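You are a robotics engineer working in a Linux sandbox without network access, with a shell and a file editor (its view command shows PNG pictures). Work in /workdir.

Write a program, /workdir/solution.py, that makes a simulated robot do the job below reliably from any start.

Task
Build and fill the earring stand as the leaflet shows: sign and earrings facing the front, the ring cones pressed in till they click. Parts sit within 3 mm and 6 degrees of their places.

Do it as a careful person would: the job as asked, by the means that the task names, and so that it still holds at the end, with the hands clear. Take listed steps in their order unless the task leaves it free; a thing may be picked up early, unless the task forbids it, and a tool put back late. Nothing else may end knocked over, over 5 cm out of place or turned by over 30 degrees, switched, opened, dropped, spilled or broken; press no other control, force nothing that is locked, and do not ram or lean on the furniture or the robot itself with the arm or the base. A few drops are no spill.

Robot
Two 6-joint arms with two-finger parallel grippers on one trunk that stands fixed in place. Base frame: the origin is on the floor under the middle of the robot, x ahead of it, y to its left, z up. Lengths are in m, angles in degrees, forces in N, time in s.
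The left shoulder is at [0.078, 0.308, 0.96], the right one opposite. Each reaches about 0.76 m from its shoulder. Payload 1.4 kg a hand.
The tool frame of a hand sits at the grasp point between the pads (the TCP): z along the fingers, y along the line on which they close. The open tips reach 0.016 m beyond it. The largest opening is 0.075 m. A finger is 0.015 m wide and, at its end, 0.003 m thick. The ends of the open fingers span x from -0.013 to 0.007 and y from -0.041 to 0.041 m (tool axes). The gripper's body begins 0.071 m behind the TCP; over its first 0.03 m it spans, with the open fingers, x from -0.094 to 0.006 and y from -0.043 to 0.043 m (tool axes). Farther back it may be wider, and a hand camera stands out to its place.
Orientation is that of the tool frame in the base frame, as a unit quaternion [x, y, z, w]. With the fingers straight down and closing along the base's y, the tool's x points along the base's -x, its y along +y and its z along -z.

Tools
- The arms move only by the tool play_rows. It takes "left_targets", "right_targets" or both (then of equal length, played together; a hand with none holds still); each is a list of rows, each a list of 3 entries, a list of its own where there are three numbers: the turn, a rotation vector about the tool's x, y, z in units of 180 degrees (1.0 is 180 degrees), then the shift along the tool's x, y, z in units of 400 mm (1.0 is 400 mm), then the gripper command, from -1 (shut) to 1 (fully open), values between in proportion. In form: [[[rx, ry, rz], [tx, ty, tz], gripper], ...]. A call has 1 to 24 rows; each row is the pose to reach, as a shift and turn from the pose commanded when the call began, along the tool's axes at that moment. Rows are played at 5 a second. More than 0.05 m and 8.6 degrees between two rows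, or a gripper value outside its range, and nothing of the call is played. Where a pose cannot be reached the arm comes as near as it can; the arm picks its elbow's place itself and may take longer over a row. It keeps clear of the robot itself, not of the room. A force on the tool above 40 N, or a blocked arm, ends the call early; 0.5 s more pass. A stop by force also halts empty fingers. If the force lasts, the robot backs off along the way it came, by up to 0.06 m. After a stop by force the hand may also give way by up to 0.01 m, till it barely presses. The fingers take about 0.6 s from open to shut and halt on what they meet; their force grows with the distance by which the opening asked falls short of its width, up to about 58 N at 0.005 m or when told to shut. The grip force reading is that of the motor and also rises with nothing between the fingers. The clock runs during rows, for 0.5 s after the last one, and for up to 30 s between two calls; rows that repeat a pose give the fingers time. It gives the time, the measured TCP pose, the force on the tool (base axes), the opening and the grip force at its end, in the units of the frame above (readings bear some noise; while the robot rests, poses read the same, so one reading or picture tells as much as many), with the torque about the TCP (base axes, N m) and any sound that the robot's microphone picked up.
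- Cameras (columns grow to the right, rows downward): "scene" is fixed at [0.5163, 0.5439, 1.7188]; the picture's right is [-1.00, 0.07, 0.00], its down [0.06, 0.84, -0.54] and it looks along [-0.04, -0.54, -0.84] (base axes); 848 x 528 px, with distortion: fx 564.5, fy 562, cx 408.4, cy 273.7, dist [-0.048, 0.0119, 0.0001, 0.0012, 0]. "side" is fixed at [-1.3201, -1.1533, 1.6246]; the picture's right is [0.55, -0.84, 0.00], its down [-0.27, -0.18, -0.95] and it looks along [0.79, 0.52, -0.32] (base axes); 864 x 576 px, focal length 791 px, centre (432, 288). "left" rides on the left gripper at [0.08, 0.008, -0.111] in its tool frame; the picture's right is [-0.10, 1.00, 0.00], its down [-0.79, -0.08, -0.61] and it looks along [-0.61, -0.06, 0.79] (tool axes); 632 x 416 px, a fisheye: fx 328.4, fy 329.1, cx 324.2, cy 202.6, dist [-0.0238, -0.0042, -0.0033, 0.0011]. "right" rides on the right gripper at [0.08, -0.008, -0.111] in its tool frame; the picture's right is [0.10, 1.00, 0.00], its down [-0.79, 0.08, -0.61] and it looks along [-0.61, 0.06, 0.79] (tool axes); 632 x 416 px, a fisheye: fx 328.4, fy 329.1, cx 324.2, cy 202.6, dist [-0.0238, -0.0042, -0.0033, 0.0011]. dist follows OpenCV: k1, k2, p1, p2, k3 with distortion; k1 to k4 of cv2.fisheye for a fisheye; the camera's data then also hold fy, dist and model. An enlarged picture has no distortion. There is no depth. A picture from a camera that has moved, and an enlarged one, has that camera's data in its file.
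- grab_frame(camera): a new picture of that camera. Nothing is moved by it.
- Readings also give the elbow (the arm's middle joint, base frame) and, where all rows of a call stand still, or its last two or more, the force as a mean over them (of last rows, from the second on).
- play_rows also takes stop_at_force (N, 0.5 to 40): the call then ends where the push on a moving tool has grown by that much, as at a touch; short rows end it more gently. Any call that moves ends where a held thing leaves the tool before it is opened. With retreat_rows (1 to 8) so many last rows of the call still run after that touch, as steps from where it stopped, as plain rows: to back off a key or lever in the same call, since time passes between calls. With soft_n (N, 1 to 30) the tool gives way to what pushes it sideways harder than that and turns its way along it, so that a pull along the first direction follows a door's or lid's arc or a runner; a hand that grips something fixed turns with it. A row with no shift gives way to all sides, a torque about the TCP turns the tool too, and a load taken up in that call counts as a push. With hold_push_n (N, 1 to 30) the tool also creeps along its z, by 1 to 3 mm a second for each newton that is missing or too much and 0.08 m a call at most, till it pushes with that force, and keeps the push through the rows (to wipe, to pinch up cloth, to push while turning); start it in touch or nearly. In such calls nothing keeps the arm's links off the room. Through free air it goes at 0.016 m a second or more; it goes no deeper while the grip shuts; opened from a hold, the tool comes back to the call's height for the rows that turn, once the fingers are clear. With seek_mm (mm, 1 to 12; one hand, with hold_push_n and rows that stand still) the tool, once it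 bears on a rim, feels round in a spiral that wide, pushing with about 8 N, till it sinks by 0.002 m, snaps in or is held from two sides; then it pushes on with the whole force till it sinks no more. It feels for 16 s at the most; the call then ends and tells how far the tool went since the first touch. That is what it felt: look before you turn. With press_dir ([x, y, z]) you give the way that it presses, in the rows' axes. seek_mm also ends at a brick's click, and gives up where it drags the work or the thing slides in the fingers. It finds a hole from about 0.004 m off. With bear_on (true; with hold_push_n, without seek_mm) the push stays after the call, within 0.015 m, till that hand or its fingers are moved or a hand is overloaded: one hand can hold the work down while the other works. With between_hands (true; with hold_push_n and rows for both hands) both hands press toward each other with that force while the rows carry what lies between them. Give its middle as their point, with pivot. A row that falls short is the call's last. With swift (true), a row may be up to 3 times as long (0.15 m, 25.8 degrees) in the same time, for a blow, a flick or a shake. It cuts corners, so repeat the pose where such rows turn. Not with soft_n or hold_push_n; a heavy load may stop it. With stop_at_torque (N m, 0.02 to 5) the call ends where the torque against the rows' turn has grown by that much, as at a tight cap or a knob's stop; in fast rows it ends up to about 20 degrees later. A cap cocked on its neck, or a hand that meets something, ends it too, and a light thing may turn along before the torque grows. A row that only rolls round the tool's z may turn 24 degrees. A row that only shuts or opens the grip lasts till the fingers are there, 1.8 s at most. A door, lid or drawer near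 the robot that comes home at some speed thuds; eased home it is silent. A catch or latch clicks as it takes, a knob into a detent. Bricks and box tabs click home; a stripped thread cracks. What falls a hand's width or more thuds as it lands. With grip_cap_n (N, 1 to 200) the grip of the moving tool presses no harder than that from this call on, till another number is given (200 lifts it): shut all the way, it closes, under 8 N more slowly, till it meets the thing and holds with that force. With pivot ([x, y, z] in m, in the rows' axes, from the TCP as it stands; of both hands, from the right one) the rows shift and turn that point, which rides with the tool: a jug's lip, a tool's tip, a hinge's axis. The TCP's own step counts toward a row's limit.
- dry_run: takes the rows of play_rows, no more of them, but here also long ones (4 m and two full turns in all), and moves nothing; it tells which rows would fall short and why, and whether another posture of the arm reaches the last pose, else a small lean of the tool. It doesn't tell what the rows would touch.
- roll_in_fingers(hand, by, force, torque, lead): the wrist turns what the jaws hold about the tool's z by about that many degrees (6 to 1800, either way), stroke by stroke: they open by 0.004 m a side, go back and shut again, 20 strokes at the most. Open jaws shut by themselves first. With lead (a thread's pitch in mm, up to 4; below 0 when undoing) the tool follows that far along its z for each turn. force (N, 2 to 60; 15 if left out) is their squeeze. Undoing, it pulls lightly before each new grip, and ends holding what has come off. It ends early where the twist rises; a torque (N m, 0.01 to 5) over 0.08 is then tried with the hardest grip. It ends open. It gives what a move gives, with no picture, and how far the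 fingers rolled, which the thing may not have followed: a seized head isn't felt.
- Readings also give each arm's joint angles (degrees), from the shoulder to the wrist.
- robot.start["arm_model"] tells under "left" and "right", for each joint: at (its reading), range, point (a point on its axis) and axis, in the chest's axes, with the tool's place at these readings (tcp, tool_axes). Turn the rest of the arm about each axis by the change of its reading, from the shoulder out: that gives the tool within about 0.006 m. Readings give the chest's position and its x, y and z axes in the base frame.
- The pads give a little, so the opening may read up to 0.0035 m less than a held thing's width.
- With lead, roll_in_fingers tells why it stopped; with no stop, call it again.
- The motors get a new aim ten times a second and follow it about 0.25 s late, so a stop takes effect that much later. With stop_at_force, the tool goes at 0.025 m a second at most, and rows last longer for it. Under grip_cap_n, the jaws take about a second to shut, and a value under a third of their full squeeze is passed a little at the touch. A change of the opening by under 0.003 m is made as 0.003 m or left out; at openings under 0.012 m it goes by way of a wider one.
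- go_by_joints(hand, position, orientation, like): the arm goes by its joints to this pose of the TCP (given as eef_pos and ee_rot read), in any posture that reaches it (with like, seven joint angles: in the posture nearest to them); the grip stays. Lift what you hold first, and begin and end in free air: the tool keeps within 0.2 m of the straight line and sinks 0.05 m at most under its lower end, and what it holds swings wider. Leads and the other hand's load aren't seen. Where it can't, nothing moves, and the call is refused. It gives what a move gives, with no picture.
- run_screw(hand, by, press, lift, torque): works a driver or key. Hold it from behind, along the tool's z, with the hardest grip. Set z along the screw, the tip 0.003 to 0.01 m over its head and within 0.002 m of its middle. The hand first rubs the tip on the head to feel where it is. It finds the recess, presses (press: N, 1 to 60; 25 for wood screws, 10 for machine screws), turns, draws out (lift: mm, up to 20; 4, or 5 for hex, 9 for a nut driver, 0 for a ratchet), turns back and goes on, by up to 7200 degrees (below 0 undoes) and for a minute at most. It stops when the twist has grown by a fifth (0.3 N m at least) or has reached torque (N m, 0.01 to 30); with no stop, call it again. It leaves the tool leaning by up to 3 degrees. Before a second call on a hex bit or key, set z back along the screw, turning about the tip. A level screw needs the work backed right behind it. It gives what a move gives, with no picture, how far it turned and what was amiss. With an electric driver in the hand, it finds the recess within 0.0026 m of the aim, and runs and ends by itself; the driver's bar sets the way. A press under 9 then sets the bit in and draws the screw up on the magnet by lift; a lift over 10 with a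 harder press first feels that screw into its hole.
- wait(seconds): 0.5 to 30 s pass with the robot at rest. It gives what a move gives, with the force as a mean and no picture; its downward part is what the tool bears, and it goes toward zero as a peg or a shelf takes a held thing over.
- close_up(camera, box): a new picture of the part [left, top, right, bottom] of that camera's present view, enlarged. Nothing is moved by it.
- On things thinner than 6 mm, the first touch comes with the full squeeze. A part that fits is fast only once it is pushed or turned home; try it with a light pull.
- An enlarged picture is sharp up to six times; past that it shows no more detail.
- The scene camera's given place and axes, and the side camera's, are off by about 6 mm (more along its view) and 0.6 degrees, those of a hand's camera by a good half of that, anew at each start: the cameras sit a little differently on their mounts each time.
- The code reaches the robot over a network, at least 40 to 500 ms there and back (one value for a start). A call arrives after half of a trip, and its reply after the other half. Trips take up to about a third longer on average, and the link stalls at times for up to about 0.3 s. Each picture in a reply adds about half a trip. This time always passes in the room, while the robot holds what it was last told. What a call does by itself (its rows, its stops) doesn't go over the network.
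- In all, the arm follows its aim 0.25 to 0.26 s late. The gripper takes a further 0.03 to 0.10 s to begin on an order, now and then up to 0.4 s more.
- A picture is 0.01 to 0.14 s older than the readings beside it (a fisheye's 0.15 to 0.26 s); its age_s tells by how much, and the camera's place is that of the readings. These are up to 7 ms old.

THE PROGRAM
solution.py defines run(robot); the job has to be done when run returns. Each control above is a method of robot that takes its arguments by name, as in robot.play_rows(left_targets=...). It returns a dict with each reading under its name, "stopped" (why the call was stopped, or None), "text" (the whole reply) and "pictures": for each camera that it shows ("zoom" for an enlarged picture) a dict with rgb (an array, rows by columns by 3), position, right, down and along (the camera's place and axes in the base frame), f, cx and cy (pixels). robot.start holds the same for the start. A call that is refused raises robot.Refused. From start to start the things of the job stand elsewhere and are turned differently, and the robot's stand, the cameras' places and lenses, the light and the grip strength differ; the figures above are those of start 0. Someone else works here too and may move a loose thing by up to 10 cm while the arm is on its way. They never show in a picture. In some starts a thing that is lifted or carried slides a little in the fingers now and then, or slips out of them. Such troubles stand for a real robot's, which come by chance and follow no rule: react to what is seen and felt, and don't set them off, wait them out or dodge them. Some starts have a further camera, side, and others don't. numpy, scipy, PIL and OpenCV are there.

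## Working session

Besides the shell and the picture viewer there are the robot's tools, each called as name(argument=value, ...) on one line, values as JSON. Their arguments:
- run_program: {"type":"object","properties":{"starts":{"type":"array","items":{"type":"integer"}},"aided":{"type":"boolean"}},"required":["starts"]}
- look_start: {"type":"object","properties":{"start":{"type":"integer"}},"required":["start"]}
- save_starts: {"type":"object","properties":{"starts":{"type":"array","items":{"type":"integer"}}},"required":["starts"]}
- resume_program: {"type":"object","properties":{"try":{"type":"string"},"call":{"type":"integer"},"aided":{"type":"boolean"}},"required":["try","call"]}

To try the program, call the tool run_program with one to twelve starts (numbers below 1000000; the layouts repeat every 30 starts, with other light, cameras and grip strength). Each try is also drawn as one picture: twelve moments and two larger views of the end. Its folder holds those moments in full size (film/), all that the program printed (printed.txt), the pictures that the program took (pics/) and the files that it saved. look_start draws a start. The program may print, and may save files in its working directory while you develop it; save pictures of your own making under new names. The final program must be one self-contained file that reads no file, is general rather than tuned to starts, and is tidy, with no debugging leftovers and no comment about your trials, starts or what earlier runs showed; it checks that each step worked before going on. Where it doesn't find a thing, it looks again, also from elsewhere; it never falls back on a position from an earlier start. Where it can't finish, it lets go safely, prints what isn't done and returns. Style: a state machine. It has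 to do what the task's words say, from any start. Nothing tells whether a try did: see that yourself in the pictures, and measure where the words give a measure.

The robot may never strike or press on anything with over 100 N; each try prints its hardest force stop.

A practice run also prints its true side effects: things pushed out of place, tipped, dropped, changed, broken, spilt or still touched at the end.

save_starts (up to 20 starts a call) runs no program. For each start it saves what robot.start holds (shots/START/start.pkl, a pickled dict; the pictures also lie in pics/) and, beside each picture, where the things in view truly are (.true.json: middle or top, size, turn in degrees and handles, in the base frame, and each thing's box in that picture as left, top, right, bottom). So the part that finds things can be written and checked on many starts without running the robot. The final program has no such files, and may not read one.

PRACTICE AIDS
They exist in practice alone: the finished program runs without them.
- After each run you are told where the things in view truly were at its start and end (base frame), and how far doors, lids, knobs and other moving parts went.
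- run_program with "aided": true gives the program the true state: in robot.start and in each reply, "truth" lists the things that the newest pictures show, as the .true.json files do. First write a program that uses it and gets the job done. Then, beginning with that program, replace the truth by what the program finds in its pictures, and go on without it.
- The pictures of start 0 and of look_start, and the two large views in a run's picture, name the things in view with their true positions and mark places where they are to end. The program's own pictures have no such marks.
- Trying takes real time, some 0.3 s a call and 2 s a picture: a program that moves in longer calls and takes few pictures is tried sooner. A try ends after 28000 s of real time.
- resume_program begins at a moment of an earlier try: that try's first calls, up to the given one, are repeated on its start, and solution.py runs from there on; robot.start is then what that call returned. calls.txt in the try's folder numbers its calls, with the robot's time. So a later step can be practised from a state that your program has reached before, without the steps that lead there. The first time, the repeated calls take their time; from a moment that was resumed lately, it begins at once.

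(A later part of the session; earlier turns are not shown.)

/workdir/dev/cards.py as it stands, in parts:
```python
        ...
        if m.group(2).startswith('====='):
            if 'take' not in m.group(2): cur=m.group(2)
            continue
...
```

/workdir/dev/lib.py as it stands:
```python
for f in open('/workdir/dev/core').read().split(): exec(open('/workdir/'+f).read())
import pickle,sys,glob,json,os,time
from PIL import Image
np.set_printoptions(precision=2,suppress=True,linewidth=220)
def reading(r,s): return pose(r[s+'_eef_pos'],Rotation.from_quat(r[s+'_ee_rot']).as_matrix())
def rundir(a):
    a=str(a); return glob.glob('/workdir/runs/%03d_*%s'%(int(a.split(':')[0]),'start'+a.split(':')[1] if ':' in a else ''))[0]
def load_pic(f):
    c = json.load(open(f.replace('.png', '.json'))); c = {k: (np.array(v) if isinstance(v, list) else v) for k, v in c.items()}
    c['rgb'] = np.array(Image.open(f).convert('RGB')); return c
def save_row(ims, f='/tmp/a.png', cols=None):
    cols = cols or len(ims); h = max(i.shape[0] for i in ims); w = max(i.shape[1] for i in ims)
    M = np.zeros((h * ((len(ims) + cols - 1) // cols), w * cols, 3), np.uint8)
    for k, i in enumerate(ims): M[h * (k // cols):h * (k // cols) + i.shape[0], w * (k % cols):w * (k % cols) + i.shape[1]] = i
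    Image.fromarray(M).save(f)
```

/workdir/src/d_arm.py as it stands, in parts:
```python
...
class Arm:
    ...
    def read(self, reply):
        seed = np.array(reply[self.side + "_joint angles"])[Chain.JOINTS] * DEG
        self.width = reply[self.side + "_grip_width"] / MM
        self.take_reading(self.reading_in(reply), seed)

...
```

run_program(starts=[120,121,122,123,124,125,126,127,128,129,130,131], aided=true)

```text
start 120: the program ran to its end; ended at 1482 s after 876 calls; force stops 0; side effects: none; picture: runs/029_start120/film.png
truly, at the start (base frame, m): stepped cheek middle [0.538, 0.14, 0.843], turned -90.0 degrees; stepped cheek middle [0.538, 0.195, 0.843], turned -90.0 degrees; slotted card rail middle [0.37, 0.215, 0.763], turned -90.0 degrees; slotted card rail middle [0.375, -0.05, 0.763], turned -90.0 degrees; slotted card rail middle [0.385, -0.315, 0.763], turned -90.0 degrees; earring sign middle [0.525, 0.305, 0.777], turned 0.0 degrees; red earring card middle [0.472, -0.389, 0.783], turned -90.0 degrees; blue earring card middle [0.472, -0.317, 0.783], turned -90.0 degrees; green earring card middle [0.472, -0.245, 0.783], turned -90.0 degrees; green earring card middle [0.527, -0.245, 0.783], turned -90.0 degrees; red earring card middle [0.527, -0.389, 0.783], turned -90.0 degrees; blue earring card middle [0.527, -0.317, 0.783], turned -90.0 degrees; blue earring card middle [0.582, -0.317, 0.783], turned -90.0 degrees; green earring card middle [0.582, -0.245, 0.783], turned -90.0 degrees; red earring card middle [0.582, -0.389, 0.783], turned -90.0 degrees; ring cone middle [0.505, 0.25, 0.787], turned -90.0 degrees
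truly, at the end (base frame, m): stepped cheek middle [0.44, -0.12, 0.847], turned -89.0 degrees; stepped cheek middle [0.439, 0.076, 0.847], turned -89.0 degrees; slotted card rail middle [0.387, -0.022, 0.794], turned -90.0 degrees; slotted card rail middle [0.463, -0.022, 0.85], turned -90.0 degrees; slotted card rail middle [0.425, -0.022, 0.822], turned -90.0 degrees; earring sign middle [0.495, -0.021, 0.928], turned -90.0 degrees; red earring card middle [0.46, -0.084, 0.878], turned -90.0 degrees; blue earring card middle [0.459, 0.04, 0.878], turned -90.0 degrees; green earring card middle [0.459, -0.022, 0.878], turned -90.0 degrees; green earring card middle [0.421, 0.039, 0.85], turned -90.0 degrees; red earring card middle [0.422, -0.023, 0.85], turned -90.0 degrees; blue earring card middle [0.422, -0.084, 0.85], turned -90.0 degrees; blue earring card middle [0.386, -0.023, 0.822], turned -90.0 degrees; green earring card middle [0.387, -0.085, 0.822], turned -90.0 degrees; red earring card middle [0.383, 0.039, 0.822], turned -90.0 degrees; ring cone middle [0.347, -0.107, 0.792], turned -90.0 degrees
The earring stand is built and filled.

start 121: the program ran to its end; ended at 1672 s after 995 calls; force stops 0; side effects: none; picture: runs/029_start121/film.png
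truly, at the start (base frame, m): stepped cheek middle [0.538, 0.19, 0.843], turned -90.0 degrees; stepped cheek middle [0.538, 0.245, 0.843], turned -90.0 degrees; slotted card rail middle [0.328, 0.007, 0.763], turned -90.0 degrees; slotted card rail middle [0.375, 0.0, 0.763], turned -90.0 degrees; slotted card rail middle [0.385, -0.265, 0.763], turned -90.0 degrees; earring sign middle [0.525, 0.355, 0.777], turned 0.0 degrees; red earring card middle [0.472, -0.339, 0.783], turned -90.0 degrees; blue earring card middle [0.472, -0.267, 0.783], turned -90.0 degrees; green earring card middle [0.472, -0.195, 0.783], turned -90.0 degrees; green earring card middle [0.527, -0.195, 0.783], turned -90.0 degrees; red earring card middle [0.527, -0.339, 0.783], turned -90.0 degrees; blue earring card middle [0.527, -0.267, 0.783], turned -90.0 degrees; blue earring card middle [0.582, -0.267, 0.783], turned -90.0 degrees; green earring card middle [0.582, -0.195, 0.783], turned -90.0 degrees; red earring card middle [0.582, -0.339, 0.783], turned -90.0 degrees; ring cone middle [0.505, 0.3, 0.787], turned -90.0 degrees
truly, at the end (base frame, m): stepped cheek middle [0.461, -0.072, 0.847], turned -89.0 degrees; stepped cheek middle [0.459, 0.124, 0.847], turned -89.0 degrees; slotted card rail middle [0.407, 0.026, 0.794], turned -89.0 degrees; slotted card rail middle [0.483, 0.027, 0.85], turned -89.0 degrees; slotted card rail middle [0.445, 0.026, 0.822], turned -89.0 degrees; earring sign middle [0.516, 0.027, 0.928], turned -89.0 degrees; red earring card middle [0.48, -0.035, 0.878], turned -89.0 degrees; blue earring card middle [0.479, 0.09, 0.878], turned -89.0 degrees; green earring card middle [0.479, 0.027, 0.878], turned -89.0 degrees; green earring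 card middle [0.441, 0.088, 0.85], turned -89.0 degrees; red earring card middle [0.441, 0.026, 0.85], turned -89.0 degrees; blue earring card middle [0.442, -0.036, 0.85], turned -89.0 degrees; blue earring card middle [0.404, 0.026, 0.822], turned -89.0 degrees; green earring card middle [0.405, -0.036, 0.822], turned -89.0 degrees; red earring card middle [0.403, 0.087, 0.822], turned -89.0 degrees; ring cone middle [0.367, -0.06, 0.792], turned -89.0 degrees
fetch: the rail has slid in the fingers
The earring stand is built and filled.

start 122: the program ran to its end; ended at 1345 s after 838 calls; force stops 0; side effects: none; picture: runs/029_start122/film.png
truly, at the start (base frame, m): stepped cheek middle [0.538, 0.29, 0.843], turned -90.0 degrees; stepped cheek middle [0.538, 0.345, 0.843], turned -90.0 degrees; slotted card rail middle [0.37, 0.365, 0.763], turned -90.0 degrees; slotted card rail middle [0.348, 0.118, 0.763], turned 105.0 degrees; slotted card rail middle [0.381, -0.235, 0.763], turned -102.0 degrees; earring sign middle [0.525, 0.455, 0.777], turned 0.0 degrees; red earring card middle [0.472, -0.239, 0.783], turned -90.0 degrees; blue earring card middle [0.472, -0.167, 0.783], turned -90.0 degrees; green earring card middle [0.472, -0.095, 0.783], turned -90.0 degrees; green earring card middle [0.527, -0.095, 0.783], turned -90.0 degrees; red earring card middle [0.527, -0.239, 0.783], turned -90.0 degrees; blue earring card middle [0.527, -0.167, 0.783], turned -90.0 degrees; blue earring card middle [0.582, -0.167, 0.783], turned -90.0 degrees; green earring card middle [0.582, -0.095, 0.783], turned -90.0 degrees; red earring card middle [0.582, -0.239, 0.783], turned -90.0 degrees; ring cone middle [0.505, 0.4,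 0.787], turned -90.0 degrees
truly, at the end (base frame, m): stepped cheek middle [0.444, -0.011, 0.847], turned -91.0 degrees; stepped cheek middle [0.446, 0.185, 0.847], turned -91.0 degrees; slotted card rail middle [0.431, 0.087, 0.822], turned -91.0 degrees; slotted card rail middle [0.469, 0.086, 0.85], turned 89.0 degrees; slotted card rail middle [0.393, 0.087, 0.794], turned -91.0 degrees; earring sign middle [0.501, 0.086, 0.928], turned -91.0 degrees; red earring card middle [0.464, 0.024, 0.878], turned -91.0 degrees; blue earring card middle [0.466, 0.148, 0.878], turned -91.0 degrees; green earring card middle [0.465, 0.086, 0.878], turned -91.0 degrees; green earring card middle [0.428, 0.15, 0.85], turned -91.0 degrees; red earring card middle [0.427, 0.087, 0.85], turned -91.0 degrees; blue earring card middle [0.426, 0.025, 0.85], turned -91.0 degrees; blue earring card middle [0.389, 0.086, 0.822], turned -91.0 degrees; green earring card middle [0.391, 0.024, 0.822], turned -91.0 degrees; red earring card middle [0.39, 0.149, 0.822], turned -91.0 degrees; ring cone middle [0.351, 0.002, 0.792], turned -90.0 degrees
fetch: the rail lies otherwise than it did
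The earring stand is built and filled.

start 123: the program ran to its end; ended at 1479 s after 872 calls; force stops 0; side effects: none; picture: runs/029_start123/film.png
truly, at the start (base frame, m): stepped cheek middle [0.538, 0.24, 0.843], turned -90.0 degrees; stepped cheek middle [0.538, 0.295, 0.843], turned -90.0 degrees; slotted card rail middle [0.37, 0.315, 0.763], turned -90.0 degrees; slotted card rail middle [0.375, 0.05, 0.763], turned -90.0 degrees; slotted card rail middle [0.407, -0.276, 0.763], turned 107.0 degrees; earring sign middle [0.525, 0.405, 0.777], turned 0.0 degrees; red earring card middle [0.472, -0.289, 0.783], turned -90.0 degrees; blue earring card middle [0.472, -0.217, 0.783], turned -90.0 degrees; green earring card middle [0.472, -0.145, 0.783], turned -90.0 degrees; green earring card middle [0.527, -0.145, 0.783], turned -90.0 degrees; red earring card middle [0.527, -0.289, 0.783], turned -90.0 degrees; blue earring card middle [0.527, -0.217, 0.783], turned -90.0 degrees; blue earring card middle [0.582, -0.217, 0.783], turned -90.0 degrees; green earring card middle [0.582, -0.145, 0.783], turned -90.0 degrees; red earring card middle [0.582, -0.289, 0.783], turned -90.0 degrees; ring cone middle [0.505, 0.35, 0.787], turned -90.0 degrees
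truly, at the end (base frame, m): stepped cheek middle [0.439, -0.064, 0.847], turned -90.0 degrees; stepped cheek middle [0.439, 0.132, 0.847], turned -90.0 degrees; slotted card rail middle [0.425, 0.033, 0.822], turned -90.0 degrees; slotted card rail middle [0.463, 0.033, 0.85], turned 90.0 degrees; slotted card rail middle [0.387, 0.033, 0.794], turned 90.0 degrees; earring sign middle [0.495, 0.034, 0.928], turned -90.0 degrees; red earring card middle [0.459, -0.029, 0.878], turned -90.0 degrees; blue earring card middle [0.459, 0.095, 0.878], turned -90.0 degrees; green earring card middle [0.459, 0.033, 0.878], turned -90.0 degrees; green earring card middle [0.421, 0.095, 0.85], turned -90.0 degrees; red earring card middle [0.421, 0.033, 0.85], turned -90.0 degrees; blue earring card middle [0.421, -0.029, 0.85], turned -90.0 degrees; blue earring card middle [0.383, 0.033, 0.822], turned -90.0 degrees; green earring card middle [0.383, -0.029, 0.822], turned -90.0 degrees; red earring card middle [0.386, 0.095, 0.822], turned -90.0 degrees; ring cone middle [0.346, -0.052, 0.792], turned -90.0 degrees
The earring stand is built and filled.

start 124: the program ran to its end; ended at 1546 s after 864 calls; force stops 0; side effects: none; picture: runs/029_start124/film.png
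truly, at the start (base frame, m): stepped cheek middle [0.438, 0.14, 0.843], turned -90.0 degrees; stepped cheek middle [0.438, 0.195, 0.843], turned -90.0 degrees; slotted card rail middle [0.225, 0.243, 0.763], turned 74.0 degrees; slotted card rail middle [0.275, -0.05, 0.763], turned -90.0 degrees; slotted card rail middle [0.279, -0.337, 0.763], turned 85.0 degrees; earring sign middle [0.425, 0.305, 0.777], turned 0.0 degrees; red earring card middle [0.372, -0.389, 0.783], turned -90.0 degrees; blue earring card middle [0.372, -0.317, 0.783], turned -90.0 degrees; green earring card middle [0.372, -0.245, 0.783], turned -90.0 degrees; green earring card middle [0.427, -0.245, 0.783], turned -90.0 degrees; red earring card middle [0.427, -0.389, 0.783], turned -90.0 degrees; blue earring card middle [0.427, -0.317, 0.783], turned -90.0 degrees; blue earring card middle [0.482, -0.317, 0.783], turned -90.0 degrees; green earring card middle [0.482, -0.245, 0.783], turned -90.0 degrees; red earring card middle [0.482, -0.389, 0.783], turned -90.0 degrees; ring cone middle [0.405, 0.25, 0.787], turned -90.0 degrees
truly, at the end (base frame, m): stepped cheek middle [0.449, -0.148, 0.847], turned -90.0 degrees; stepped cheek middle [0.449, 0.048, 0.847], turned -90.0 degrees; slotted card rail middle [0.396, -0.051, 0.794], turned 90.0 degrees; slotted card rail middle [0.472, -0.05, 0.85], turned -90.0 degrees; slotted card rail middle [0.434, -0.05, 0.822], turned -90.0 degrees; earring sign middle [0.505, -0.049, 0.928], turned -90.0 degrees; red earring card middle [0.468, -0.112, 0.878], turned -90.0 degrees; blue earring card middle [0.468, 0.011, 0.878], turned -90.0 degrees; green earring card middle [0.468, -0.051, 0.878], turned -90.0 degrees; green earring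 card middle [0.43, 0.011, 0.85], turned -90.0 degrees; red earring card middle [0.43, -0.051, 0.85], turned -90.0 degrees; blue earring card middle [0.43, -0.113, 0.85], turned -90.0 degrees; blue earring card middle [0.416, -0.051, 0.8], turned -90.0 degrees; green earring card middle [0.392, -0.113, 0.822], turned -90.0 degrees; red earring card middle [0.392, 0.011, 0.822], turned -90.0 degrees; ring cone middle [0.356, -0.135, 0.792], turned -91.0 degrees
The earring stand is built and filled.

start 125: the program ran to its end; ended at 1484 s after 911 calls; force stops 0; side effects: none; picture: runs/029_start125/film.png
truly, at the start (base frame, m): stepped cheek middle [0.538, 0.09, 0.843], turned -90.0 degrees; stepped cheek middle [0.538, 0.145, 0.843], turned -90.0 degrees; slotted card rail middle [0.37, 0.165, 0.763], turned -90.0 degrees; slotted card rail middle [0.375, -0.1, 0.763], turned -90.0 degrees; slotted card rail middle [0.385, -0.365, 0.763], turned -90.0 degrees; earring sign middle [0.525, 0.255, 0.777], turned 0.0 degrees; red earring card middle [0.472, -0.439, 0.783], turned -90.0 degrees; blue earring card middle [0.472, -0.367, 0.783], turned -90.0 degrees; green earring card middle [0.472, -0.295, 0.783], turned -90.0 degrees; green earring card middle [0.527, -0.295, 0.783], turned -90.0 degrees; red earring card middle [0.527, -0.439, 0.783], turned -90.0 degrees; blue earring card middle [0.527, -0.367, 0.783], turned -90.0 degrees; blue earring card middle [0.582, -0.367, 0.783], turned -90.0 degrees; green earring card middle [0.582, -0.295, 0.783], turned -90.0 degrees; red earring card middle [0.582, -0.439, 0.783], turned -90.0 degrees; ring cone middle [0.505, 0.2, 0.787], turned -90.0 degrees
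truly, at the end (base frame, m): stepped cheek middle [0.455, -0.166, 0.847], turned -90.0 degrees; stepped cheek middle [0.457, 0.03, 0.847], turned -90.0 degrees; slotted card rail middle [0.403, -0.067, 0.794], turned -91.0 degrees; slotted card rail middle [0.479, -0.068, 0.85], turned -91.0 degrees; slotted card rail middle [0.441, -0.068, 0.822], turned -91.0 degrees; earring sign middle [0.512, -0.068, 0.928], turned -91.0 degrees; red earring card middle [0.474, -0.13, 0.878], turned -91.0 degrees; blue earring card middle [0.476, -0.006, 0.878], turned -91.0 degrees; green earring card middle [0.475, -0.068, 0.878], turned -91.0 degrees; green earring card middle [0.438, -0.006, 0.85], turned -91.0 degrees; red earring card middle [0.438, -0.068, 0.85], turned -91.0 degrees; blue earring card middle [0.437, -0.13, 0.85], turned -91.0 degrees; blue earring card middle [0.402, -0.068, 0.822], turned -91.0 degrees; green earring card middle [0.402, -0.13, 0.822], turned -91.0 degrees; red earring card middle [0.403, -0.006, 0.822], turned -91.0 degrees; ring cone middle [0.362, -0.152, 0.792], turned -90.0 degrees
park: the rail has slid in the fingers
fit_in: the card has slid in the fingers
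The earring stand is built and filled.

start 126: the program ran to its end; ended at 1669 s after 957 calls; force stops 0; side effects: none; picture: runs/029_start126/film.png
truly, at the start (base frame, m): stepped cheek middle [0.538, 0.29, 0.843], turned -90.0 degrees; stepped cheek middle [0.538, 0.345, 0.843], turned -90.0 degrees; slotted card rail middle [0.328, 0.362, 0.763], turned 84.0 degrees; slotted card rail middle [0.375, 0.1, 0.763], turned -90.0 degrees; slotted card rail middle [0.398, -0.217, 0.763], turned 69.0 degrees; earring sign middle [0.525, 0.455, 0.777], turned 0.0 degrees; red earring card middle [0.472, -0.239, 0.783], turned -90.0 degrees; blue earring card middle [0.472, -0.167, 0.783], turned -90.0 degrees; green earring card middle [0.472, -0.095, 0.783], turned -90.0 degrees; green earring card middle [0.527, -0.095, 0.783], turned -90.0 degrees; red earring card middle [0.527, -0.239, 0.783], turned -90.0 degrees; blue earring card middle [0.527, -0.167, 0.783], turned -90.0 degrees; blue earring card middle [0.582, -0.167, 0.783], turned -90.0 degrees; green earring card middle [0.582, -0.095, 0.783], turned -90.0 degrees; red earring card middle [0.582, -0.239, 0.783], turned -90.0 degrees; ring cone middle [0.505, 0.4, 0.787], turned -90.0 degrees
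truly, at the end (base frame, m): stepped cheek middle [0.441, -0.008, 0.847], turned -90.0 degrees; stepped cheek middle [0.441, 0.188, 0.847], turned -90.0 degrees; slotted card rail middle [0.388, 0.09, 0.794], turned -90.0 degrees; slotted card rail middle [0.464, 0.091, 0.85], turned 90.0 degrees; slotted card rail middle [0.425, 0.09, 0.822], turned 90.0 degrees; earring sign middle [0.497, 0.091, 0.928], turned -90.0 degrees; red earring card middle [0.46, 0.028, 0.878], turned -90.0 degrees; blue earring card middle [0.46, 0.152, 0.878], turned -90.0 degrees; green earring card middle [0.46, 0.091, 0.878], turned -90.0 degrees; green earring card middle [0.422, 0.153, 0.85], turned -90.0 degrees; red earring card middle [0.422, 0.09, 0.85], turned -90.0 degrees; blue earring card middle [0.422, 0.028, 0.85], turned -90.0 degrees; blue earring card middle [0.384, 0.09, 0.822], turned -90.0 degrees; green earring card middle [0.384, 0.027, 0.822], turned -90.0 degrees; red earring card middle [0.384, 0.152, 0.822], turned -90.0 degrees; ring cone middle [0.348, 0.005, 0.792], turned -90.0 degrees
The earring stand is built and filled.

start 127: the program ran to its end; ended at 2151 s after 1001 calls; force stops 0; side effects: none; picture: runs/029_start127/film.png
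truly, at the start (base frame, m): stepped cheek middle [0.538, 0.09, 0.843], turned -90.0 degrees; stepped cheek middle [0.538, 0.145, 0.843], turned -90.0 degrees; slotted card rail middle [0.542, 0.294, 0.763], turned 1.0 degrees; slotted card rail middle [0.375, -0.1, 0.763], turned -90.0 degrees; slotted card rail middle [0.414, -0.424, 0.763], turned 78.0 degrees; earring sign middle [0.525, 0.255, 0.777], turned 0.0 degrees; red earring card middle [0.472, -0.439, 0.783], turned -90.0 degrees; blue earring card middle [0.472, -0.367, 0.783], turned -90.0 degrees; green earring card middle [0.472, -0.295, 0.783], turned -90.0 degrees; green earring card middle [0.527, -0.295, 0.783], turned -90.0 degrees; red earring card middle [0.527, -0.439, 0.783], turned -90.0 degrees; blue earring card middle [0.527, -0.367, 0.783], turned -90.0 degrees; blue earring card middle [0.582, -0.367, 0.783], turned -90.0 degrees; green earring card middle [0.582, -0.295, 0.783], turned -90.0 degrees; red earring card middle [0.582, -0.439, 0.783], turned -90.0 degrees; ring cone middle [0.505, 0.2, 0.787], turned -90.0 degrees
truly, at the end (base frame, m): stepped cheek middle [0.444, -0.169, 0.847], turned -90.0 degrees; stepped cheek middle [0.443, 0.027, 0.847], turned -90.0 degrees; slotted card rail middle [0.39, -0.072, 0.794], turned -90.0 degrees; slotted card rail middle [0.466, -0.072, 0.85], turned -90.0 degrees; slotted card rail middle [0.428, -0.072, 0.822], turned -90.0 degrees; earring sign middle [0.499, -0.071, 0.928], turned -90.0 degrees; red earring card middle [0.463, -0.134, 0.878], turned -90.0 degrees; blue earring card middle [0.462, -0.01, 0.878], turned -90.0 degrees; green earring card middle [0.463, -0.072, 0.878], turned -90.0 degrees; green earring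 card middle [0.424, -0.01, 0.85], turned -90.0 degrees; red earring card middle [0.425, -0.072, 0.85], turned -90.0 degrees; blue earring card middle [0.425, -0.134, 0.85], turned -90.0 degrees; blue earring card middle [0.387, -0.073, 0.822], turned -90.0 degrees; green earring card middle [0.411, -0.134, 0.8], turned -90.0 degrees; red earring card middle [0.386, -0.011, 0.822], turned -90.0 degrees; ring cone middle [0.351, -0.157, 0.792], turned -89.0 degrees
fit_in: the left arm fell short: out of reach
fetch: the card has moved
fetch: the fingers did not close on the card
survey: a card is not found
survey: a card is not found
survey: a card is not found
Not done: green card of the bottom row.

start 128: the program ran to its end; ended at 1526 s after 924 calls; force stops 0; side effects: none; picture: runs/029_start128/film.png
truly, at the start (base frame, m): stepped cheek middle [0.538, 0.19, 0.843], turned -90.0 degrees; stepped cheek middle [0.538, 0.245, 0.843], turned -90.0 degrees; slotted card rail middle [0.37, 0.265, 0.763], turned -90.0 degrees; slotted card rail middle [0.375, 0.0, 0.763], turned -90.0 degrees; slotted card rail middle [0.397, -0.282, 0.763], turned -79.0 degrees; earring sign middle [0.525, 0.355, 0.777], turned 0.0 degrees; red earring card middle [0.472, -0.339, 0.783], turned -90.0 degrees; blue earring card middle [0.472, -0.267, 0.783], turned -90.0 degrees; green earring card middle [0.472, -0.195, 0.783], turned -90.0 degrees; green earring card middle [0.527, -0.195, 0.783], turned -90.0 degrees; red earring card middle [0.527, -0.339, 0.783], turned -90.0 degrees; blue earring card middle [0.527, -0.267, 0.783], turned -90.0 degrees; blue earring card middle [0.582, -0.267, 0.783], turned -90.0 degrees; green earring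 card middle [0.582, -0.195, 0.783], turned -90.0 degrees; red earring card middle [0.582, -0.339, 0.783], turned -90.0 degrees; ring cone middle [0.505, 0.3, 0.787], turned -90.0 degrees
truly, at the end (base frame, m): stepped cheek middle [0.45, -0.078, 0.847], turned -90.0 degrees; stepped cheek middle [0.45, 0.118, 0.847], turned -90.0 degrees; slotted card rail middle [0.398, 0.02, 0.794], turned -90.0 degrees; slotted card rail middle [0.473, 0.021, 0.85], turned -90.0 degrees; slotted card rail middle [0.436, 0.02, 0.822], turned -90.0 degrees; earring sign middle [0.506, 0.021, 0.928], turned -90.0 degrees; red earring card middle [0.469, -0.041, 0.878], turned -90.0 degrees; blue earring card middle [0.47, 0.083, 0.878], turned -90.0 degrees; green earring card middle [0.47, 0.021, 0.878], turned -90.0 degrees; green earring card middle [0.432, 0.082, 0.85], turned -90.0 degrees; red earring card middle [0.432, 0.02, 0.85], turned -90.0 degrees; blue earring card middle [0.432, -0.042, 0.85], turned -90.0 degrees; blue earring card middle [0.397, 0.02, 0.822], turned -90.0 degrees; green earring card middle [0.397, -0.042, 0.822], turned -90.0 degrees; red earring card middle [0.394, 0.082, 0.822], turned -90.0 degrees; ring cone middle [0.357, -0.065, 0.792], turned -91.0 degrees
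The earring stand is built and filled.

start 129: the program ran to its end; ended at 632 s after 340 calls; force stops 0; side effects: none; picture: runs/029_start129/film.png
truly, at the start (base frame, m): stepped cheek middle [0.438, 0.14, 0.843], turned -90.0 degrees; stepped cheek middle [0.438, 0.195, 0.843], turned -90.0 degrees; slotted card rail middle [0.245, 0.25, 0.763], turned 105.0 degrees; slotted card rail middle [0.275, -0.05, 0.763], turned -90.0 degrees; slotted card rail middle [0.4, -0.482, 0.751], turned 8.0 degrees; earring sign middle [0.425, 0.305, 0.777], turned 0.0 degrees; red earring card middle [0.372, -0.389, 0.783], turned -90.0 degrees; blue earring card middle [0.372, -0.317, 0.783], turned -90.0 degrees; green earring card middle [0.372, -0.245, 0.783], turned -90.0 degrees; green earring card middle [0.427, -0.245, 0.783], turned -90.0 degrees; red earring card middle [0.427, -0.389, 0.783], turned -90.0 degrees; blue earring card middle [0.427, -0.317, 0.783], turned -90.0 degrees; blue earring card middle [0.482, -0.317, 0.783], turned -90.0 degrees; green earring card middle [0.482, -0.245, 0.783], turned -90.0 degrees; red earring card middle [0.482, -0.389, 0.783], turned -90.0 degrees; ring cone middle [0.405, 0.25, 0.787], turned -90.0 degrees
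truly, at the end (base frame, m): stepped cheek middle [0.448, -0.147, 0.847], turned -90.0 degrees; stepped cheek middle [0.448, 0.049, 0.847], turned -90.0 degrees; slotted card rail middle [0.433, -0.049, 0.822], turned 90.0 degrees; slotted card rail middle [0.471, -0.05, 0.85], turned -90.0 degrees; slotted card rail middle [0.4, -0.482, 0.751], turned 8.0 degrees; earring sign middle [0.425, 0.305, 0.777], turned 0.0 degrees; red earring card middle [0.372, -0.389, 0.783], turned -90.0 degrees; blue earring card middle [0.372, -0.317, 0.783], turned -90.0 degrees; green earring card middle [0.372, -0.245, 0.783], turned -90.0 degrees; green earring card middle [0.427, -0.245, 0.783], turned -90.0 degrees; red earring card middle [0.427, -0.389, 0.783], turned -90.0 degrees; blue earring card middle [0.427, -0.317, 0.783], turned -90.0 degrees; blue earring card middle [0.482, -0.317, 0.783], turned -90.0 degrees; green earring card middle [0.482, -0.245, 0.783], turned -90.0 degrees; red earring card middle [0.482, -0.389, 0.783], turned -90.0 degrees; ring cone middle [0.405, 0.25, 0.787], turned -90.0 degrees
plan: no grip serves for the bottom rail
plan: no grip serves for the bottom rail
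plan: no grip serves for the bottom rail
plan: no grip serves for the bottom rail
plan: no grip serves for the bottom rail
plan: no grip serves for the bottom rail
Not done: bottom rail, sign, red card of the top row, green card of the top row, blue card of the top row, blue card of the middle row, red card of the middle row, green card of the middle row, green card of the bottom row, blue card of the bottom row, red card of the bottom row, right ring cone, left ring cone.

start 130: the program ran to its end; ended at 2073 s after 954 calls; force stops 0; side effects: none; picture: runs/029_start130/film.png
truly, at the start (base frame, m): stepped cheek middle [0.538, 0.29, 0.843], turned -90.0 degrees; stepped cheek middle [0.538, 0.345, 0.843], turned -90.0 degrees; slotted card rail middle [0.294, 0.352, 0.748], turned -90.0 degrees; slotted card rail middle [0.352, 0.066, 0.763], turned -90.0 degrees; slotted card rail middle [0.385, -0.165, 0.763], turned -90.0 degrees; earring sign middle [0.525, 0.455, 0.777], turned 0.0 degrees; red earring card middle [0.472, -0.239, 0.783], turned -90.0 degrees; blue earring card middle [0.472, -0.167, 0.783], turned -90.0 degrees; green earring card middle [0.472, -0.095, 0.783], turned -90.0 degrees; green earring card middle [0.527, -0.095, 0.783], turned -90.0 degrees; red earring card middle [0.527, -0.239, 0.783], turned -90.0 degrees; blue earring card middle [0.527, -0.167, 0.783], turned -90.0 degrees; blue earring card middle [0.582, -0.167, 0.783], turned -90.0 degrees; green earring card middle [0.582, -0.095, 0.783], turned -90.0 degrees; red earring card middle [0.582, -0.239, 0.783], turned -90.0 degrees; ring cone middle [0.505, 0.4, 0.787], turned -90.0 degrees
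truly, at the end (base frame, m): stepped cheek middle [0.443, -0.011, 0.847], turned -90.0 degrees; stepped cheek middle [0.445, 0.185, 0.847], turned -90.0 degrees; slotted card rail middle [0.391, 0.087, 0.794], turned 90.0 degrees; slotted card rail middle [0.467, 0.087, 0.85], turned -90.0 degrees; slotted card rail middle [0.429, 0.087, 0.822], turned -91.0 degrees; earring sign middle [0.5, 0.087, 0.928], turned -90.0 degrees; red earring card middle [0.463, 0.024, 0.878], turned -90.0 degrees; blue earring card middle [0.463, 0.148, 0.878], turned -90.0 degrees; green earring card middle [0.463, 0.087, 0.878], turned -90.0 degrees; green earring card middle [0.426, 0.15, 0.85], turned -91.0 degrees; red earring card middle [0.426, 0.087, 0.85], turned -91.0 degrees; blue earring card middle [0.425, 0.025, 0.85], turned -91.0 degrees; blue earring card middle [0.389, 0.087, 0.822], turned -90.0 degrees; green earring card middle [0.388, 0.025, 0.822], turned -90.0 degrees; red earring card middle [0.388, 0.149, 0.822], turned -90.0 degrees; ring cone middle [0.35, 0.003, 0.792], turned -90.0 degrees
fetch: the rail lies otherwise than it did
The earring stand is built and filled.

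start 131: the program ran to its end; ended at 1437 s after 898 calls; force stops 0; side effects: none; picture: runs/029_start131/film.png
truly, at the start (base frame, m): stepped cheek middle [0.538, 0.19, 0.843], turned -90.0 degrees; stepped cheek middle [0.538, 0.245, 0.843], turned -90.0 degrees; slotted card rail middle [0.34, 0.315, 0.763], turned -114.0 degrees; slotted card rail middle [0.375, 0.0, 0.763], turned -90.0 degrees; slotted card rail middle [0.385, -0.265, 0.763], turned -90.0 degrees; earring sign middle [0.525, 0.355, 0.777], turned 0.0 degrees; red earring card middle [0.472, -0.339, 0.783], turned -90.0 degrees; blue earring card middle [0.472, -0.267, 0.783], turned -90.0 degrees; green earring card middle [0.472, -0.195, 0.783], turned -90.0 degrees; green earring card middle [0.527, -0.195, 0.783], turned -90.0 degrees; red earring card middle [0.527, -0.339, 0.783], turned -90.0 degrees; blue earring card middle [0.527, -0.267, 0.783], turned -90.0 degrees; blue earring card middle [0.582, -0.267, 0.783], turned -90.0 degrees; green earring card middle [0.582, -0.195, 0.783], turned -90.0 degrees; red earring card middle [0.582, -0.339, 0.783], turned -90.0 degrees; ring cone middle [0.505, 0.3, 0.787], turned -90.0 degrees
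truly, at the end (base frame, m): stepped cheek middle [0.444, -0.084, 0.847], turned -88.0 degrees; stepped cheek middle [0.437, 0.112, 0.847], turned -88.0 degrees; slotted card rail middle [0.388, 0.012, 0.794], turned 92.0 degrees; slotted card rail middle [0.464, 0.015, 0.85], turned -88.0 degrees; slotted card rail middle [0.426, 0.014, 0.822], turned -88.0 degrees; earring sign middle [0.496, 0.017, 0.928], turned -88.0 degrees; red earring card middle [0.462, -0.048, 0.878], turned -88.0 degrees; blue earring card middle [0.458, 0.076, 0.878], turned -88.0 degrees; green earring card middle [0.46, 0.014, 0.878], turned -88.0 degrees; green earring card middle [0.42, 0.075, 0.85], turned -88.0 degrees; red earring card middle [0.422, 0.013, 0.85], turned -88.0 degrees; blue earring card middle [0.424, -0.048, 0.85], turned -88.0 degrees; blue earring card middle [0.384, 0.012, 0.822], turned -88.0 degrees; green earring card middle [0.387, -0.05, 0.822], turned -88.0 degrees; red earring card middle [0.382, 0.073, 0.822], turned -88.0 degrees; ring cone middle [0.35, -0.074, 0.792], turned -89.0 degrees
The earring stand is built and filled.
```

```bash
cd /workdir; python3 dev/cards.py 29 card 200 | awk '{ if ($0 !~ /true z (822|850|878) t [0-4]$/) print }' | cut -c1-150; grep -H -E "TEST|FAILED" runs/029_*/log.txt | sed -E 's/runs.029_start//; s/.log.txt//; s/ +/ /g; s/\[0. 0. 0.\]//g' | tr '\n' ';'
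```

```text
121:[118] ===== TEST restock cheek;121:[307] FAILED  ;121:[844] FAILED  ;123:[354] ===== TEST restock card;123:[734] FAILED  ;124:[39] ===== TEST restock cheek;125:[121] ===== TEST restock cheek;126:[291] FAILED  ;126:[430] ===== TEST restock card;126:[918] FAILED  ;127:[341] FAILED  ;128:[411] ===== TEST restock card;128:[553] FAILED  ;130:[297] FAILED  ;Traceback (most recent call last):
  File "/workdir/dev/cards.py", line 13, in <module>
    place=np.array(re.findall(r'\[([^\]]*)\]',cur)[1].split(),float)
                   ~~~~~~~~~~~~~~~~~~~~~~~~~~~~~~~^^^
IndexError: list index out of range
```

```bash
cd /workdir; for s in 124 127; do echo == $s; n=$(grep -n "===== fit_in card" runs/029_start$s/log.txt | sed -n "$([ $s = 124 ] && echo 8 || echo 7)p" | cut -d: -f1); sed -n "$n,\$p" runs/029_start$s/log.txt | grep -v -E "~review|~cand" | head -$([ $s = 124 ] && echo 22 || echo 36) | sed -E 's/ +/ /g; s/cheek [^ ]+ moved [^ ]+ [^ ]+//g' | cut -c1-170; done
```

```text
== 124
[657] ===== fit_in card right [ 0.67 0. -0.74] [406.6 -54.4 794.1] [-4. 0. 41.]
[660] look127 r 0.72/523 cam 1.7 0.1 card 0.85/69 moved 0.7 0.1 0.3s
[663] look128 r 0.73/832 cam 0.6 0.2 card 0.85/84 moved 0.3 0.2 0.2s
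[663] hover [1. 1.5 0.8] [0.3 0.2 0.1]
[665] grip 43.5 [ 0.2 -0.4 0.8] [ 0.1 -0.3 0.3]
[667] lifted [ 1. -0.2 12.2] [-0.2 -0.3 0.2]
[670] look129 r 0.75/1023 cam 1.5 0.1 card 0.89/110 moved 1.4 0.4 0.2s
[674] look130 r 0.71/1435 cam 0.9 0.2 card 0.85/110 moved 0.2 0.0 base 0.69/1055 moved 0.3 0.1   rail 0.75/425 moved 0.3 0.3 0.7s
[677] look131 r 0.67/1192 cam 0.9 0.3 card 0.87/112 moved 0.2 0.0 base 0.63/803 moved 0.3 0.0   rail 0.66/453 moved 0.1 0.2 0.6s
[677] hover [-0.2 -1.6 0. ] [-0.1 0.2 0.1]
[680] look132 r 0.68/1175 cam 0.7 0.3 card 0.86/112 moved 0.0 0.0 base 0.64/792 moved 0.1 0.1   rail 0.66/453 moved 0.1 0.2 0.5s
[680] hover [ 0.2 -0.7 -0.4] [-0.1 0.1 -0.1]
[693] look133 r 0.64/1091 cam 2.4 0.3 card 0.83/61 moved 1.4 1.7 base 0.62/806 moved 1.3 0.3   rail 0.60/474 moved 0.3 1.8 1.2s
[693] [-2.7 0.4 11.7] [-2.2 -0.2 12. ] [-0.8 -0.4 11.2] [ 4.8 2.7 12.5] [ 7.8 4.4 11.5] [10. 4.2 10.3]
 pressed [ 9. -0.7 -1.7] [-0.2 -0.7 0.1]
[700] look134 r 0.65/1254 cam 1.5 0.3 base 0.64/1018 moved 0.5 0.3   rail 0.63/468 moved 0.4 1.7 card 0.45/108 moved 7.4 0.9 1.7s
[700] sits blue card of the bottom row [-6.9 2.5 -0.8] [-0.1 -0.9 -0.2]
[700] ===== fit_in card right [ 0.67 0. -0.74] [404.7 7.7 793.9] [-4. 0. 41.]
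[704] look135 r 0.72/404 cam 2.5 0.2 card 0.79/64 moved 1.1 0.0 0.1s
[707] look136 r 0.74/698 cam 1.4 0.1 card 0.80/85 moved 0.2 0.1 0.1s
[707] hover [3.6 3.3 1.3] [-0. 0.1 0.1]
[710] look137 r 0.74/758 cam 0.8 0.2 card 0.81/83 moved 0.2 0.1 0.2s
== 127
[661] ===== fit_in card right [ 0.67 0. -0.74] [ 390.7 -140.4 794.7] [-4. 0. 41.]
[665] look130 r 0.73/307 cam 2.2 0.3 card 0.82/67 moved 0.7 0.1 0.1s
[668] look131 r 0.73/551 cam 1.1 0.2 card 0.80/85 moved 0.2 0.2 0.1s
[668] hover [0.8 0.3 1. ] [-0.2 0.1 -0.1]
[670] grip 43.5 [-0.7 -0.1 -1.7] [ 0.1 -0.2 0.4]
[672] lifted [ 0.9 -0.8 6.4] [ 0.3 -0.5 -0. ]
[675] lifted [22.8 -1. 33.1] [ 0.3 -5.4 0.3]
[678] look132 r 0.73/588 cam 1.2 0.3 card 0.86/106 moved 2.2 0.3 0.1s
[684] look133 r 0.71/1496 cam 2.1 0.1 card 0.86/106 moved 0.1 0.1 base 0.72/998 moved 0.5 0.2   rail 0.76/382 moved 0.5 0.7 1.3s
[687] look134 r 0.67/1325 cam 1.0 0.2 card 0.85/106 moved 0.2 0.0 base 0.67/863 moved 0.4 0.3   rail 0.67/394 moved 0.1 0.3 0.6s
[687] hover [-0.6 -0.7 0.2] [0.3 0.2 0.5]
[698] look135 r 0.65/1237 cam 2.6 0.1 card 0.79/57 moved 0.2 0.1 base 0.67/873 moved 0.4 0.4   rail 0.64/412 moved 0.3 1.1 0.7s
[698] [-3.8 0.1 10.5] [-2.4 -0.6 10.5] [-0.4 -0.1 10.7] [ 6.3 1.1 10.5] [10.6 3.8 9.6] [11.4 4.2 9. ]
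 pressed [ 7.8 -0.4 -0.1] [ 0. -0.2 -0.5]
[705] look136 r 0.68/1413 cam 0.9 0.2 base 0.70/1074 moved 0.4 0.3   rail 0.68/419 moved 0.7 0.7 card 0.60/92 moved 9.0 1.3 1.4s
[705] sits green card of the bottom row [-6.5 -6.1 -1.5] [ 1.1 -0.6 -0.2]
[705] ===== fit_in card right [ 0.67 0. -0.74] [389.3 -77.1 794.5] [-4. 0. 41.]
[709] look137 r 0.76/363 cam 0.9 0.1 card 0.85/69 moved 0.7 0.1 0.1s
[712] look138 r 0.76/679 cam 1.2 0.1 card 0.84/85 moved 0.2 0.2 0.1s
[712] hover [0.3 0.7 0.8] [ 0.4 0.2 -0. ]
[714] grip 43.5 [ 0.1 -1. -3.1] [0.1 0.1 0.3]
[716] lifted [ 0.4 -0.5 9.1] [-0. 0.1 -0. ]
[719] look139 r 0.76/974 cam 0.7 0.2 card 0.86/105 moved 2.6 0.7 0.2s
[723] look140 r 0.68/1486 cam 0.7 0.1 card 0.85/106 moved 0.3 0.0 base 0.69/1036 moved 0.2 0.2   rail 0.71/450 moved 0.2 0.5 0.8s
[726] look141 r 0.64/1149 cam 0.4 0.0 card 0.87/106 moved 0.2 0.0 base 0.61/754 moved 0.2 0.1   rail 0.63/429 moved 0.0 0.1 0.6s
[726] hover [-0.7 0. -1.3] [-0.3 -0. -0.1]
[739] look142 r 0.58/1081 cam 0.9 0.1 card 0.84/58 moved 0.8 1.0 base 0.57/792 moved 0.4 0.3   rail 0.54/449 moved 0.4 0.2 1.4s
[739] [-2.3 1.2 10.7] [-1.7 1. 11. ] [-0.3 -0.6 6.8] [ 1.2 -0.7 4.5] [ 1.7 0.1 -0.1] [ 2.1 0.4 -0.4]
 pressed [ 0.3 -0.5 0.2] [-0.1 0.6 0.4]
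[744] look143 r 0.64/1327 cam 0.6 0.1 base 0.66/1043 moved 0.2 0.3   rail 0.64/511 moved 0.3 0.3 card 0.85/91 moved 0.9 0.2 0.7s
[744] sits blue card of the bottom row [-0.1 -0.5 0.7] [-0.1 0.2 0.1]
[744] ===== fit_in card right [ 0.67 0. -0.74] [390.1 -15.7 794.5] [-4. 0. 41.]
[748] look144 r 0.77/354 cam 2.0 0.3 card 0.79/67 moved 1.0 0.1 0.1s
[751] look145 r 0.76/650 cam 1.4 0.1 card 0.78/85 moved 0.2 0.1 0.2s
[751] hover [ 2. -0.3 2.2] [ 0. -0.1 -0. ]
[753] grip 43.5 [-0.4 -0.3 -2.8] [-0.1 -0. 0.3]
```

```bash
cd /workdir; sed -i "s/if 'take' not in m.group(2): cur=m.group(2)/if 'take' not in m.group(2) and 'TEST' not in m.group(2): cur=m.group(2)/" dev/cards.py; for r in 28 29; do python3 dev/cards.py $r card 200 | awk '{ split($6,a,"/"); if ($0 !~ /true z (822|850|878) t [0-4]$/ || a[1]>=3 || a[2]>=11) print }' | cut -c1-130; done
cat > dev/sits.py <<'EOF'
exec(open('/workdir/dev/lib.py').read())
import re
R={}
for run in sys.argv[1:]:
  for d in sorted(glob.glob('/workdir/runs/%03d_start*'%int(run))):
    L=[l for l in open(d+'/log.txt') if '~' not in l]
    for a,b in zip(L,L[1:]):
        if ' sits ' in b and ' look' in a and 'moved' in a:
            k=next(k for k in ('cheek','rail','sign','card','cone') if k in b)
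            m=re.findall(k+r' ([\d.]+)/(\d+)',a)[-1]; v=np.concatenate([np.array(x.split(),float) for x in re.findall(r'\[([^\]]*)\]',b)[1:]])
            R.setdefault(k,[]).append((np.r_[float(m[0]),int(m[1]),v],d[-12:]+b[:6]))
for k,v in R.items():
    X=np.array([x for x,_ in v]); print(k,len(X),'share pct',np.percentile(X[:,0],[0,1,5,50]),'count min',X[:,1].min(),'abs95',np.percentile(abs(X[:,2:]),95,axis=0),'max',abs(X[:,2:]).max(0))
    for x,w in v:
        if x[0]<0.62 or abs(x[2:5]).max()>2.8: print('    ',w,x)
EOF
python3 dev/sits.py 27 28 29
```

```text
102 636 -4/11 -3/11 2/11 2/11 1/10 -1/0 | [-0.1 -0.5  0.1] 1.3 true z 850 t 1
61 458 -3/11 -2/11 2/11 5/11 7/11 7/10 | [ 7.8  0.8 11.1] -1.3 true z 889 t 4
67 675 -2/10 -1/11 2/10 4/8 3/-0 3/-1 | [-0.   0.1  1. ] -0.1 true z 822 t 2
67 716 0/10 0/10 2/10 7/11 8/7 7/4 | [ 4.9 -0.1  1. ] -0.1 true z 823 t 5
67 753 -2/10 -1/10 -0/10 5/11 8/10 8/9 | [ 7.   0.7 10.6] -1.4 true z 833 t 2
70 709 -3/10 -2/10 -1/8 -0/8 3/4 2/1 | [ 3.1 -0.1  1.1] 0.3 true z 851 t 5
81 520 -4/11 -2/11 0/7 1/5 6/4 5/3 | [3.1 0.1 2.7] -0.4 true z 881 t 9
81 638 -3/8 -2/6 -1/5 -0/5 4/4 4/2 | [3.5 0.2 3.2] -0.5 true z 853 t 8
81 656 -4/11 -2/11 0/8 2/5 5/4 4/3 | [ 4.4 -0.5  3.8] -1.8 true z 854 t 9
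81 674 -2/10 -2/10 1/10 2/6 7/4 7/4 | [ 7.3 -0.7  4.2] -2.3 true z 856 t 15
92 391 -4/11 -3/11 -2/11 2/11 2/9 -0/0 | [ 0.5 -0.4  0.1] 0.4 true z 878 t 1
99 mean [ 0.87 -0.37  0.6   0.16 -0.23  0.29  2.22  0.4 ] 
sd [1.63 0.4  1.62 0.29 0.7  0.32 1.97 1.73] 
min [-0.8 -1.2 -0.3 -0.7 -2.3 -0.5  0.   0. ] 
max [ 7.8  0.8 11.1  1.   1.3  1.2 15.  11. ]
corr x/tilt 0.5196813340286311 z/z 0.9862987802189892
121 844 -3/10 -2/10 -1/10 6/10 8/10 8/10 | [ 8.9 -0.  10.6] -1.7 true z 833 t 5
123 371 -3/12 -3/12 -2/12 2/11 1/4 1/-0 | [-0.1 -0.9 -0.6] 1.4 true z 850 t 0
123 734 -3/11 -2/11 3/12 5/11 6/11 6/10 | [ 6.4  0.4 11.3] -0.5 true z 833 t 2
124 693 -3/12 -2/12 -1/11 5/12 8/12 10/10 | [ 9.  -0.7 -1.7] -0.7 true z 820 t 5
125 565 -3/11 -3/11 -2/11 3/11 4/11 1/2 | [ 0.7 -0.5 -0.1] 3.4 true z 878 t 3
125 712 -3/11 -2/12 -0/12 2/12 4/10 1/0 | [ 0.1 -0.6  0.1] 2.5 true z 822 t 2
126 711 -4/11 -3/11 -2/10 0/11 2/6 2/3 | [0.3 0.3 1.3] 3.6 true z 852 t 6
126 826 -4/11 -3/10 2/10 3/10 6/7 6/6 | [ 3.  -0.2  5.2] 5.7 true z 828 t 12
127 698 -4/10 -2/10 -0/11 6/10 11/10 11/9 | [ 7.8 -0.4 -0.1] -0.2 true z 822 t 4
128 428 -3/12 -3/13 1/13 2/12 5/11 4/4 | [ 0.2 -1.   4. ] 3.7 true z 850 t 0
128 553 -4/12 -3/12 -1/12 4/13 6/12 6/12 | [ 6.4  1.  12.1] -1.5 true z 890 t 3
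130 578 -4/13 -3/12 1/12 2/11 3/12 0/2 | [ 0.4 -0.6 -0.1] 1.7 true z 878 t 1
130 701 -4/10 -2/9 -2/6 -0/6 2/0 0/-0 | [-0.7 -0.1  0.1] 0.2 true z 850 t 5
131 776 -4/12 -3/11 0/12 1/11 -1/1 -1/-0 | [-0.1 -0.7  0.2] -0.5 true z 822 t 1
105 mean [ 0.46 -0.44  0.66  0.06  0.11  0.3   1.8   0.38] 
sd [1.76 0.41 2.   0.25 1.3  0.32 1.56 1.99] 
min [-2.  -1.4 -1.7 -0.7 -1.8 -0.6  0.  -2. ] 
max [ 9.   1.  12.1  0.7  5.7  1.2 12.  12. ]
corr x/tilt 0.4027131808314848 z/z 0.9498572378228393
cheek 52 share pct [0.65 0.66 0.67 0.75] count min 317.0 abs95 [0.74 0.4  0.2  0.2  0.4  0.3 ] max [1.  0.4 0.3 0.2 0.5 0.4]
rail 77 share pct [0.68 0.72 0.76 0.81] count min 265.0 abs95 [1.12 1.   0.3  0.2  0.6  0.22] max [2.6 1.5 0.9 0.3 0.7 0.4]
sign 30 share pct [0.75 0.76 0.77 0.82] count min 142.0 abs95 [4.71 2.36 0.35 0.35 0.91 0.2 ] max [5.8 2.6 0.5 0.4 1.1 0.4]
     028_start118[390]  [  0.84 181.     4.     1.    -0.2   -0.2    0.8    0.1 ]
     028_start118[436]  [  0.83 178.     4.3    2.2    0.1   -0.2    0.8    0.1 ]
     028_start118[482]  [  0.82 188.     4.6    2.     0.3   -0.2    1.1    0.1 ]
     028_start118[528]  [  0.82 171.     4.8    2.6    0.2   -0.1    1.    -0.1 ]
     028_start118[579]  [  0.82 174.     4.4    0.9   -0.1   -0.3    0.7    0.2 ]
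     028_start118[629]  [  0.85 174.     5.8    2.5    0.2   -0.2   -0.7    0.1 ]
card 211 share pct [0.45 0.69 0.79 0.86] count min 83.0 abs95 [2.3  1.15 0.6  0.3  0.3  0.15] max [6.9 6.1 1.5 1.1 0.9 0.2]
     029_start124[700]  [  0.45 108.    -6.9    2.5   -0.8   -0.1   -0.9   -0.2 ]
     029_start127[705]  [ 0.6 92.  -6.5 -6.1 -1.5  1.1 -0.6 -0.2]
cone 44 share pct [0.62 0.65 0.68 0.75] count min 58.0 abs95 [0.9 1.  0.5 0.2 0.2 0. ] max [1.2 2.  0.7 0.2 1.1 0. ]
```

```bash
cd /workdir; cat dev/t_ho.py | head -30; grep -E "found |=====|TROUBLE" runs/029_start129/log.txt | head -14 | sed -E 's/ +/ /g' | cut -c1-150; grep -E "review rail" runs/029_start129/log.txt | tail -3| sed -E 's/ +/ /g' | cut -c1-150
```

```text
exec(open('/workdir/dev/sv.py').read())
Hands.note=lambda *a:None; Bench.note=lambda *a:None
def setup(s):
    class R: start=pickle.load(open(f'/workdir/shots/{s%30}/start.pkl','rb'))
    job=Job(R); T=true_rails(s)
    sg=[t for f in glob.glob(f'/workdir/shots/{s%30}/pics/*.true.json') for t in (lambda d:d if isinstance(d,list) else d.get('things',d))(json.load(open(f))) if 'sign' in t['name']][0]
    b=job.bench=Bench(pose([sg['centre'][0]+.002,sg['centre'][1]-.355,.752]),job.arms); job.hands=Hands(job.arms,b)
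    return job,b,T
def put(b,rail,c,yaw,roll):
    rail.rest_on(b.tray,b.tray.frame@at(*c,turned(yaw+90)@turned(roll,EY))@pose(-np.mean(RAIL.bounds,0)))
    if rail in b.lost: b.lost.remove(rail)
def fake_hold(arm,part,grip):
    arm.angles=arm.posture(part.frame@grip.frame)[0]; arm.camera.local=part.frame@grip.frame@arm.mount; arm.width=grip.width-1; arm.hold(part,grip.frame)
def show(t): return '%s z%s'%((t[:3,3]/MM).round(),t[:3,2].round(2))
if __name__=='__main__':
  for s in (10,18,21,29):
    for roll in (90,-90):
        job,b,T=setup(s); b.base.rest_on(b.tray,job.working_place())
        for seat,ch in zip(job.seats,b.cheeks): ch.rest_on(b.base,b.base.frame@seat.local)
        c,yaw,_=[t for t in T if t[2]>45][0]; rail=b.rails[0]; put(b,rail,c,yaw,roll)
        places=[(0,b.base.frame@job.seats[4].local)]; t0=time.time()
        st=job.begin(rail,places,job.fit_in)
        if not st: print(s,roll,'no grip'); continue
        A=job.arm; B=job.arms[1-job.arms.index(A)]; t1=time.time()
        print(s,roll,A.side,'grip',(job.grip.frame[:3,3]/MM).round(),'pick',show(rail.frame@job.grip.frame),'margin %.0f'%A.posture(rail.frame@job.grip.frame)[1],'%.1fs'%(t1-t0))
        fake_hold(A,rail,job.grip); m=b.choose_meeting(A,B,places)
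        if m is None: print('    no meeting'); continue
        A.camera.local=m@A.mount; _,g,_=b.choose_grip([B],rail,places); tb=rail.frame@g.frame
        print('    A',show(m),(A.posture(m)[0]/DEG).round(),'B',show(tb),(B.posture(tb)[0]/DEG).round(),(g.frame[:3,3]/MM).round(),'clear %.0f'%b.clearance(apply(tb,b.hand_points(28)),rail,60,B),'%.1fs'%(time.time()-t1))
[20] ~found rail 128.97 [266. -43. 762.] [ 0. -0. -1.] 
[20] ~found rail 90.93 [239. 257. 765.] [ 1. -1. 14.] 
[20] ~found rail 36.91 [207. -88. 761.] [ 1. 4. -1.] 
[20] ===== fit_in cheek right [ 0.85 0. -0.53] [ 368.4 -142. 771.2] [64. 0. 36.]
[64] ===== fit_in cheek left [ 0.67 0. -0.74] [370.7 54.5 771.7] [64. 0. 36.]
[113] ===== fit_in rail right [ 0. 0.5 -0.87] [462.9 -45. 838.3] [ 0. 0. 21.]
[181] ===== fit_in rail left [ 0. -0.34 -0.94] [426.5 -45.3 810.3] [ 0. 20. 21.]
[230] TROUBLE no grip serves for the bottom rail [0. 0. 0.] [0. 0. 0.]
[245] TROUBLE no grip serves for the bottom rail [0. 0. 0.] [0. 0. 0.]
[257] TROUBLE no grip serves for the bottom rail [0. 0. 0.] [0. 0. 0.]
[283] TROUBLE no grip serves for the bottom rail [0. 0. 0.] [0. 0. 0.]
[310] TROUBLE no grip serves for the bottom rail [0. 0. 0.] [0. 0. 0.]
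[337] TROUBLE no grip serves for the bottom rail [0. 0. 0.] [0. 0. 0.]
[337] ~review rail 0.72 [463. -45. 850.] [-0. -1. -1.] 0.72/435 ev 129
[337] ~review rail 0.65 [424. -44. 822.] [ 0. -2. -1.] 0.65/577 ev 144
[337] ~review rail 0.56 [207. -79. 760.] [-1. 6. -1.] 0.56/479 ev 71
```

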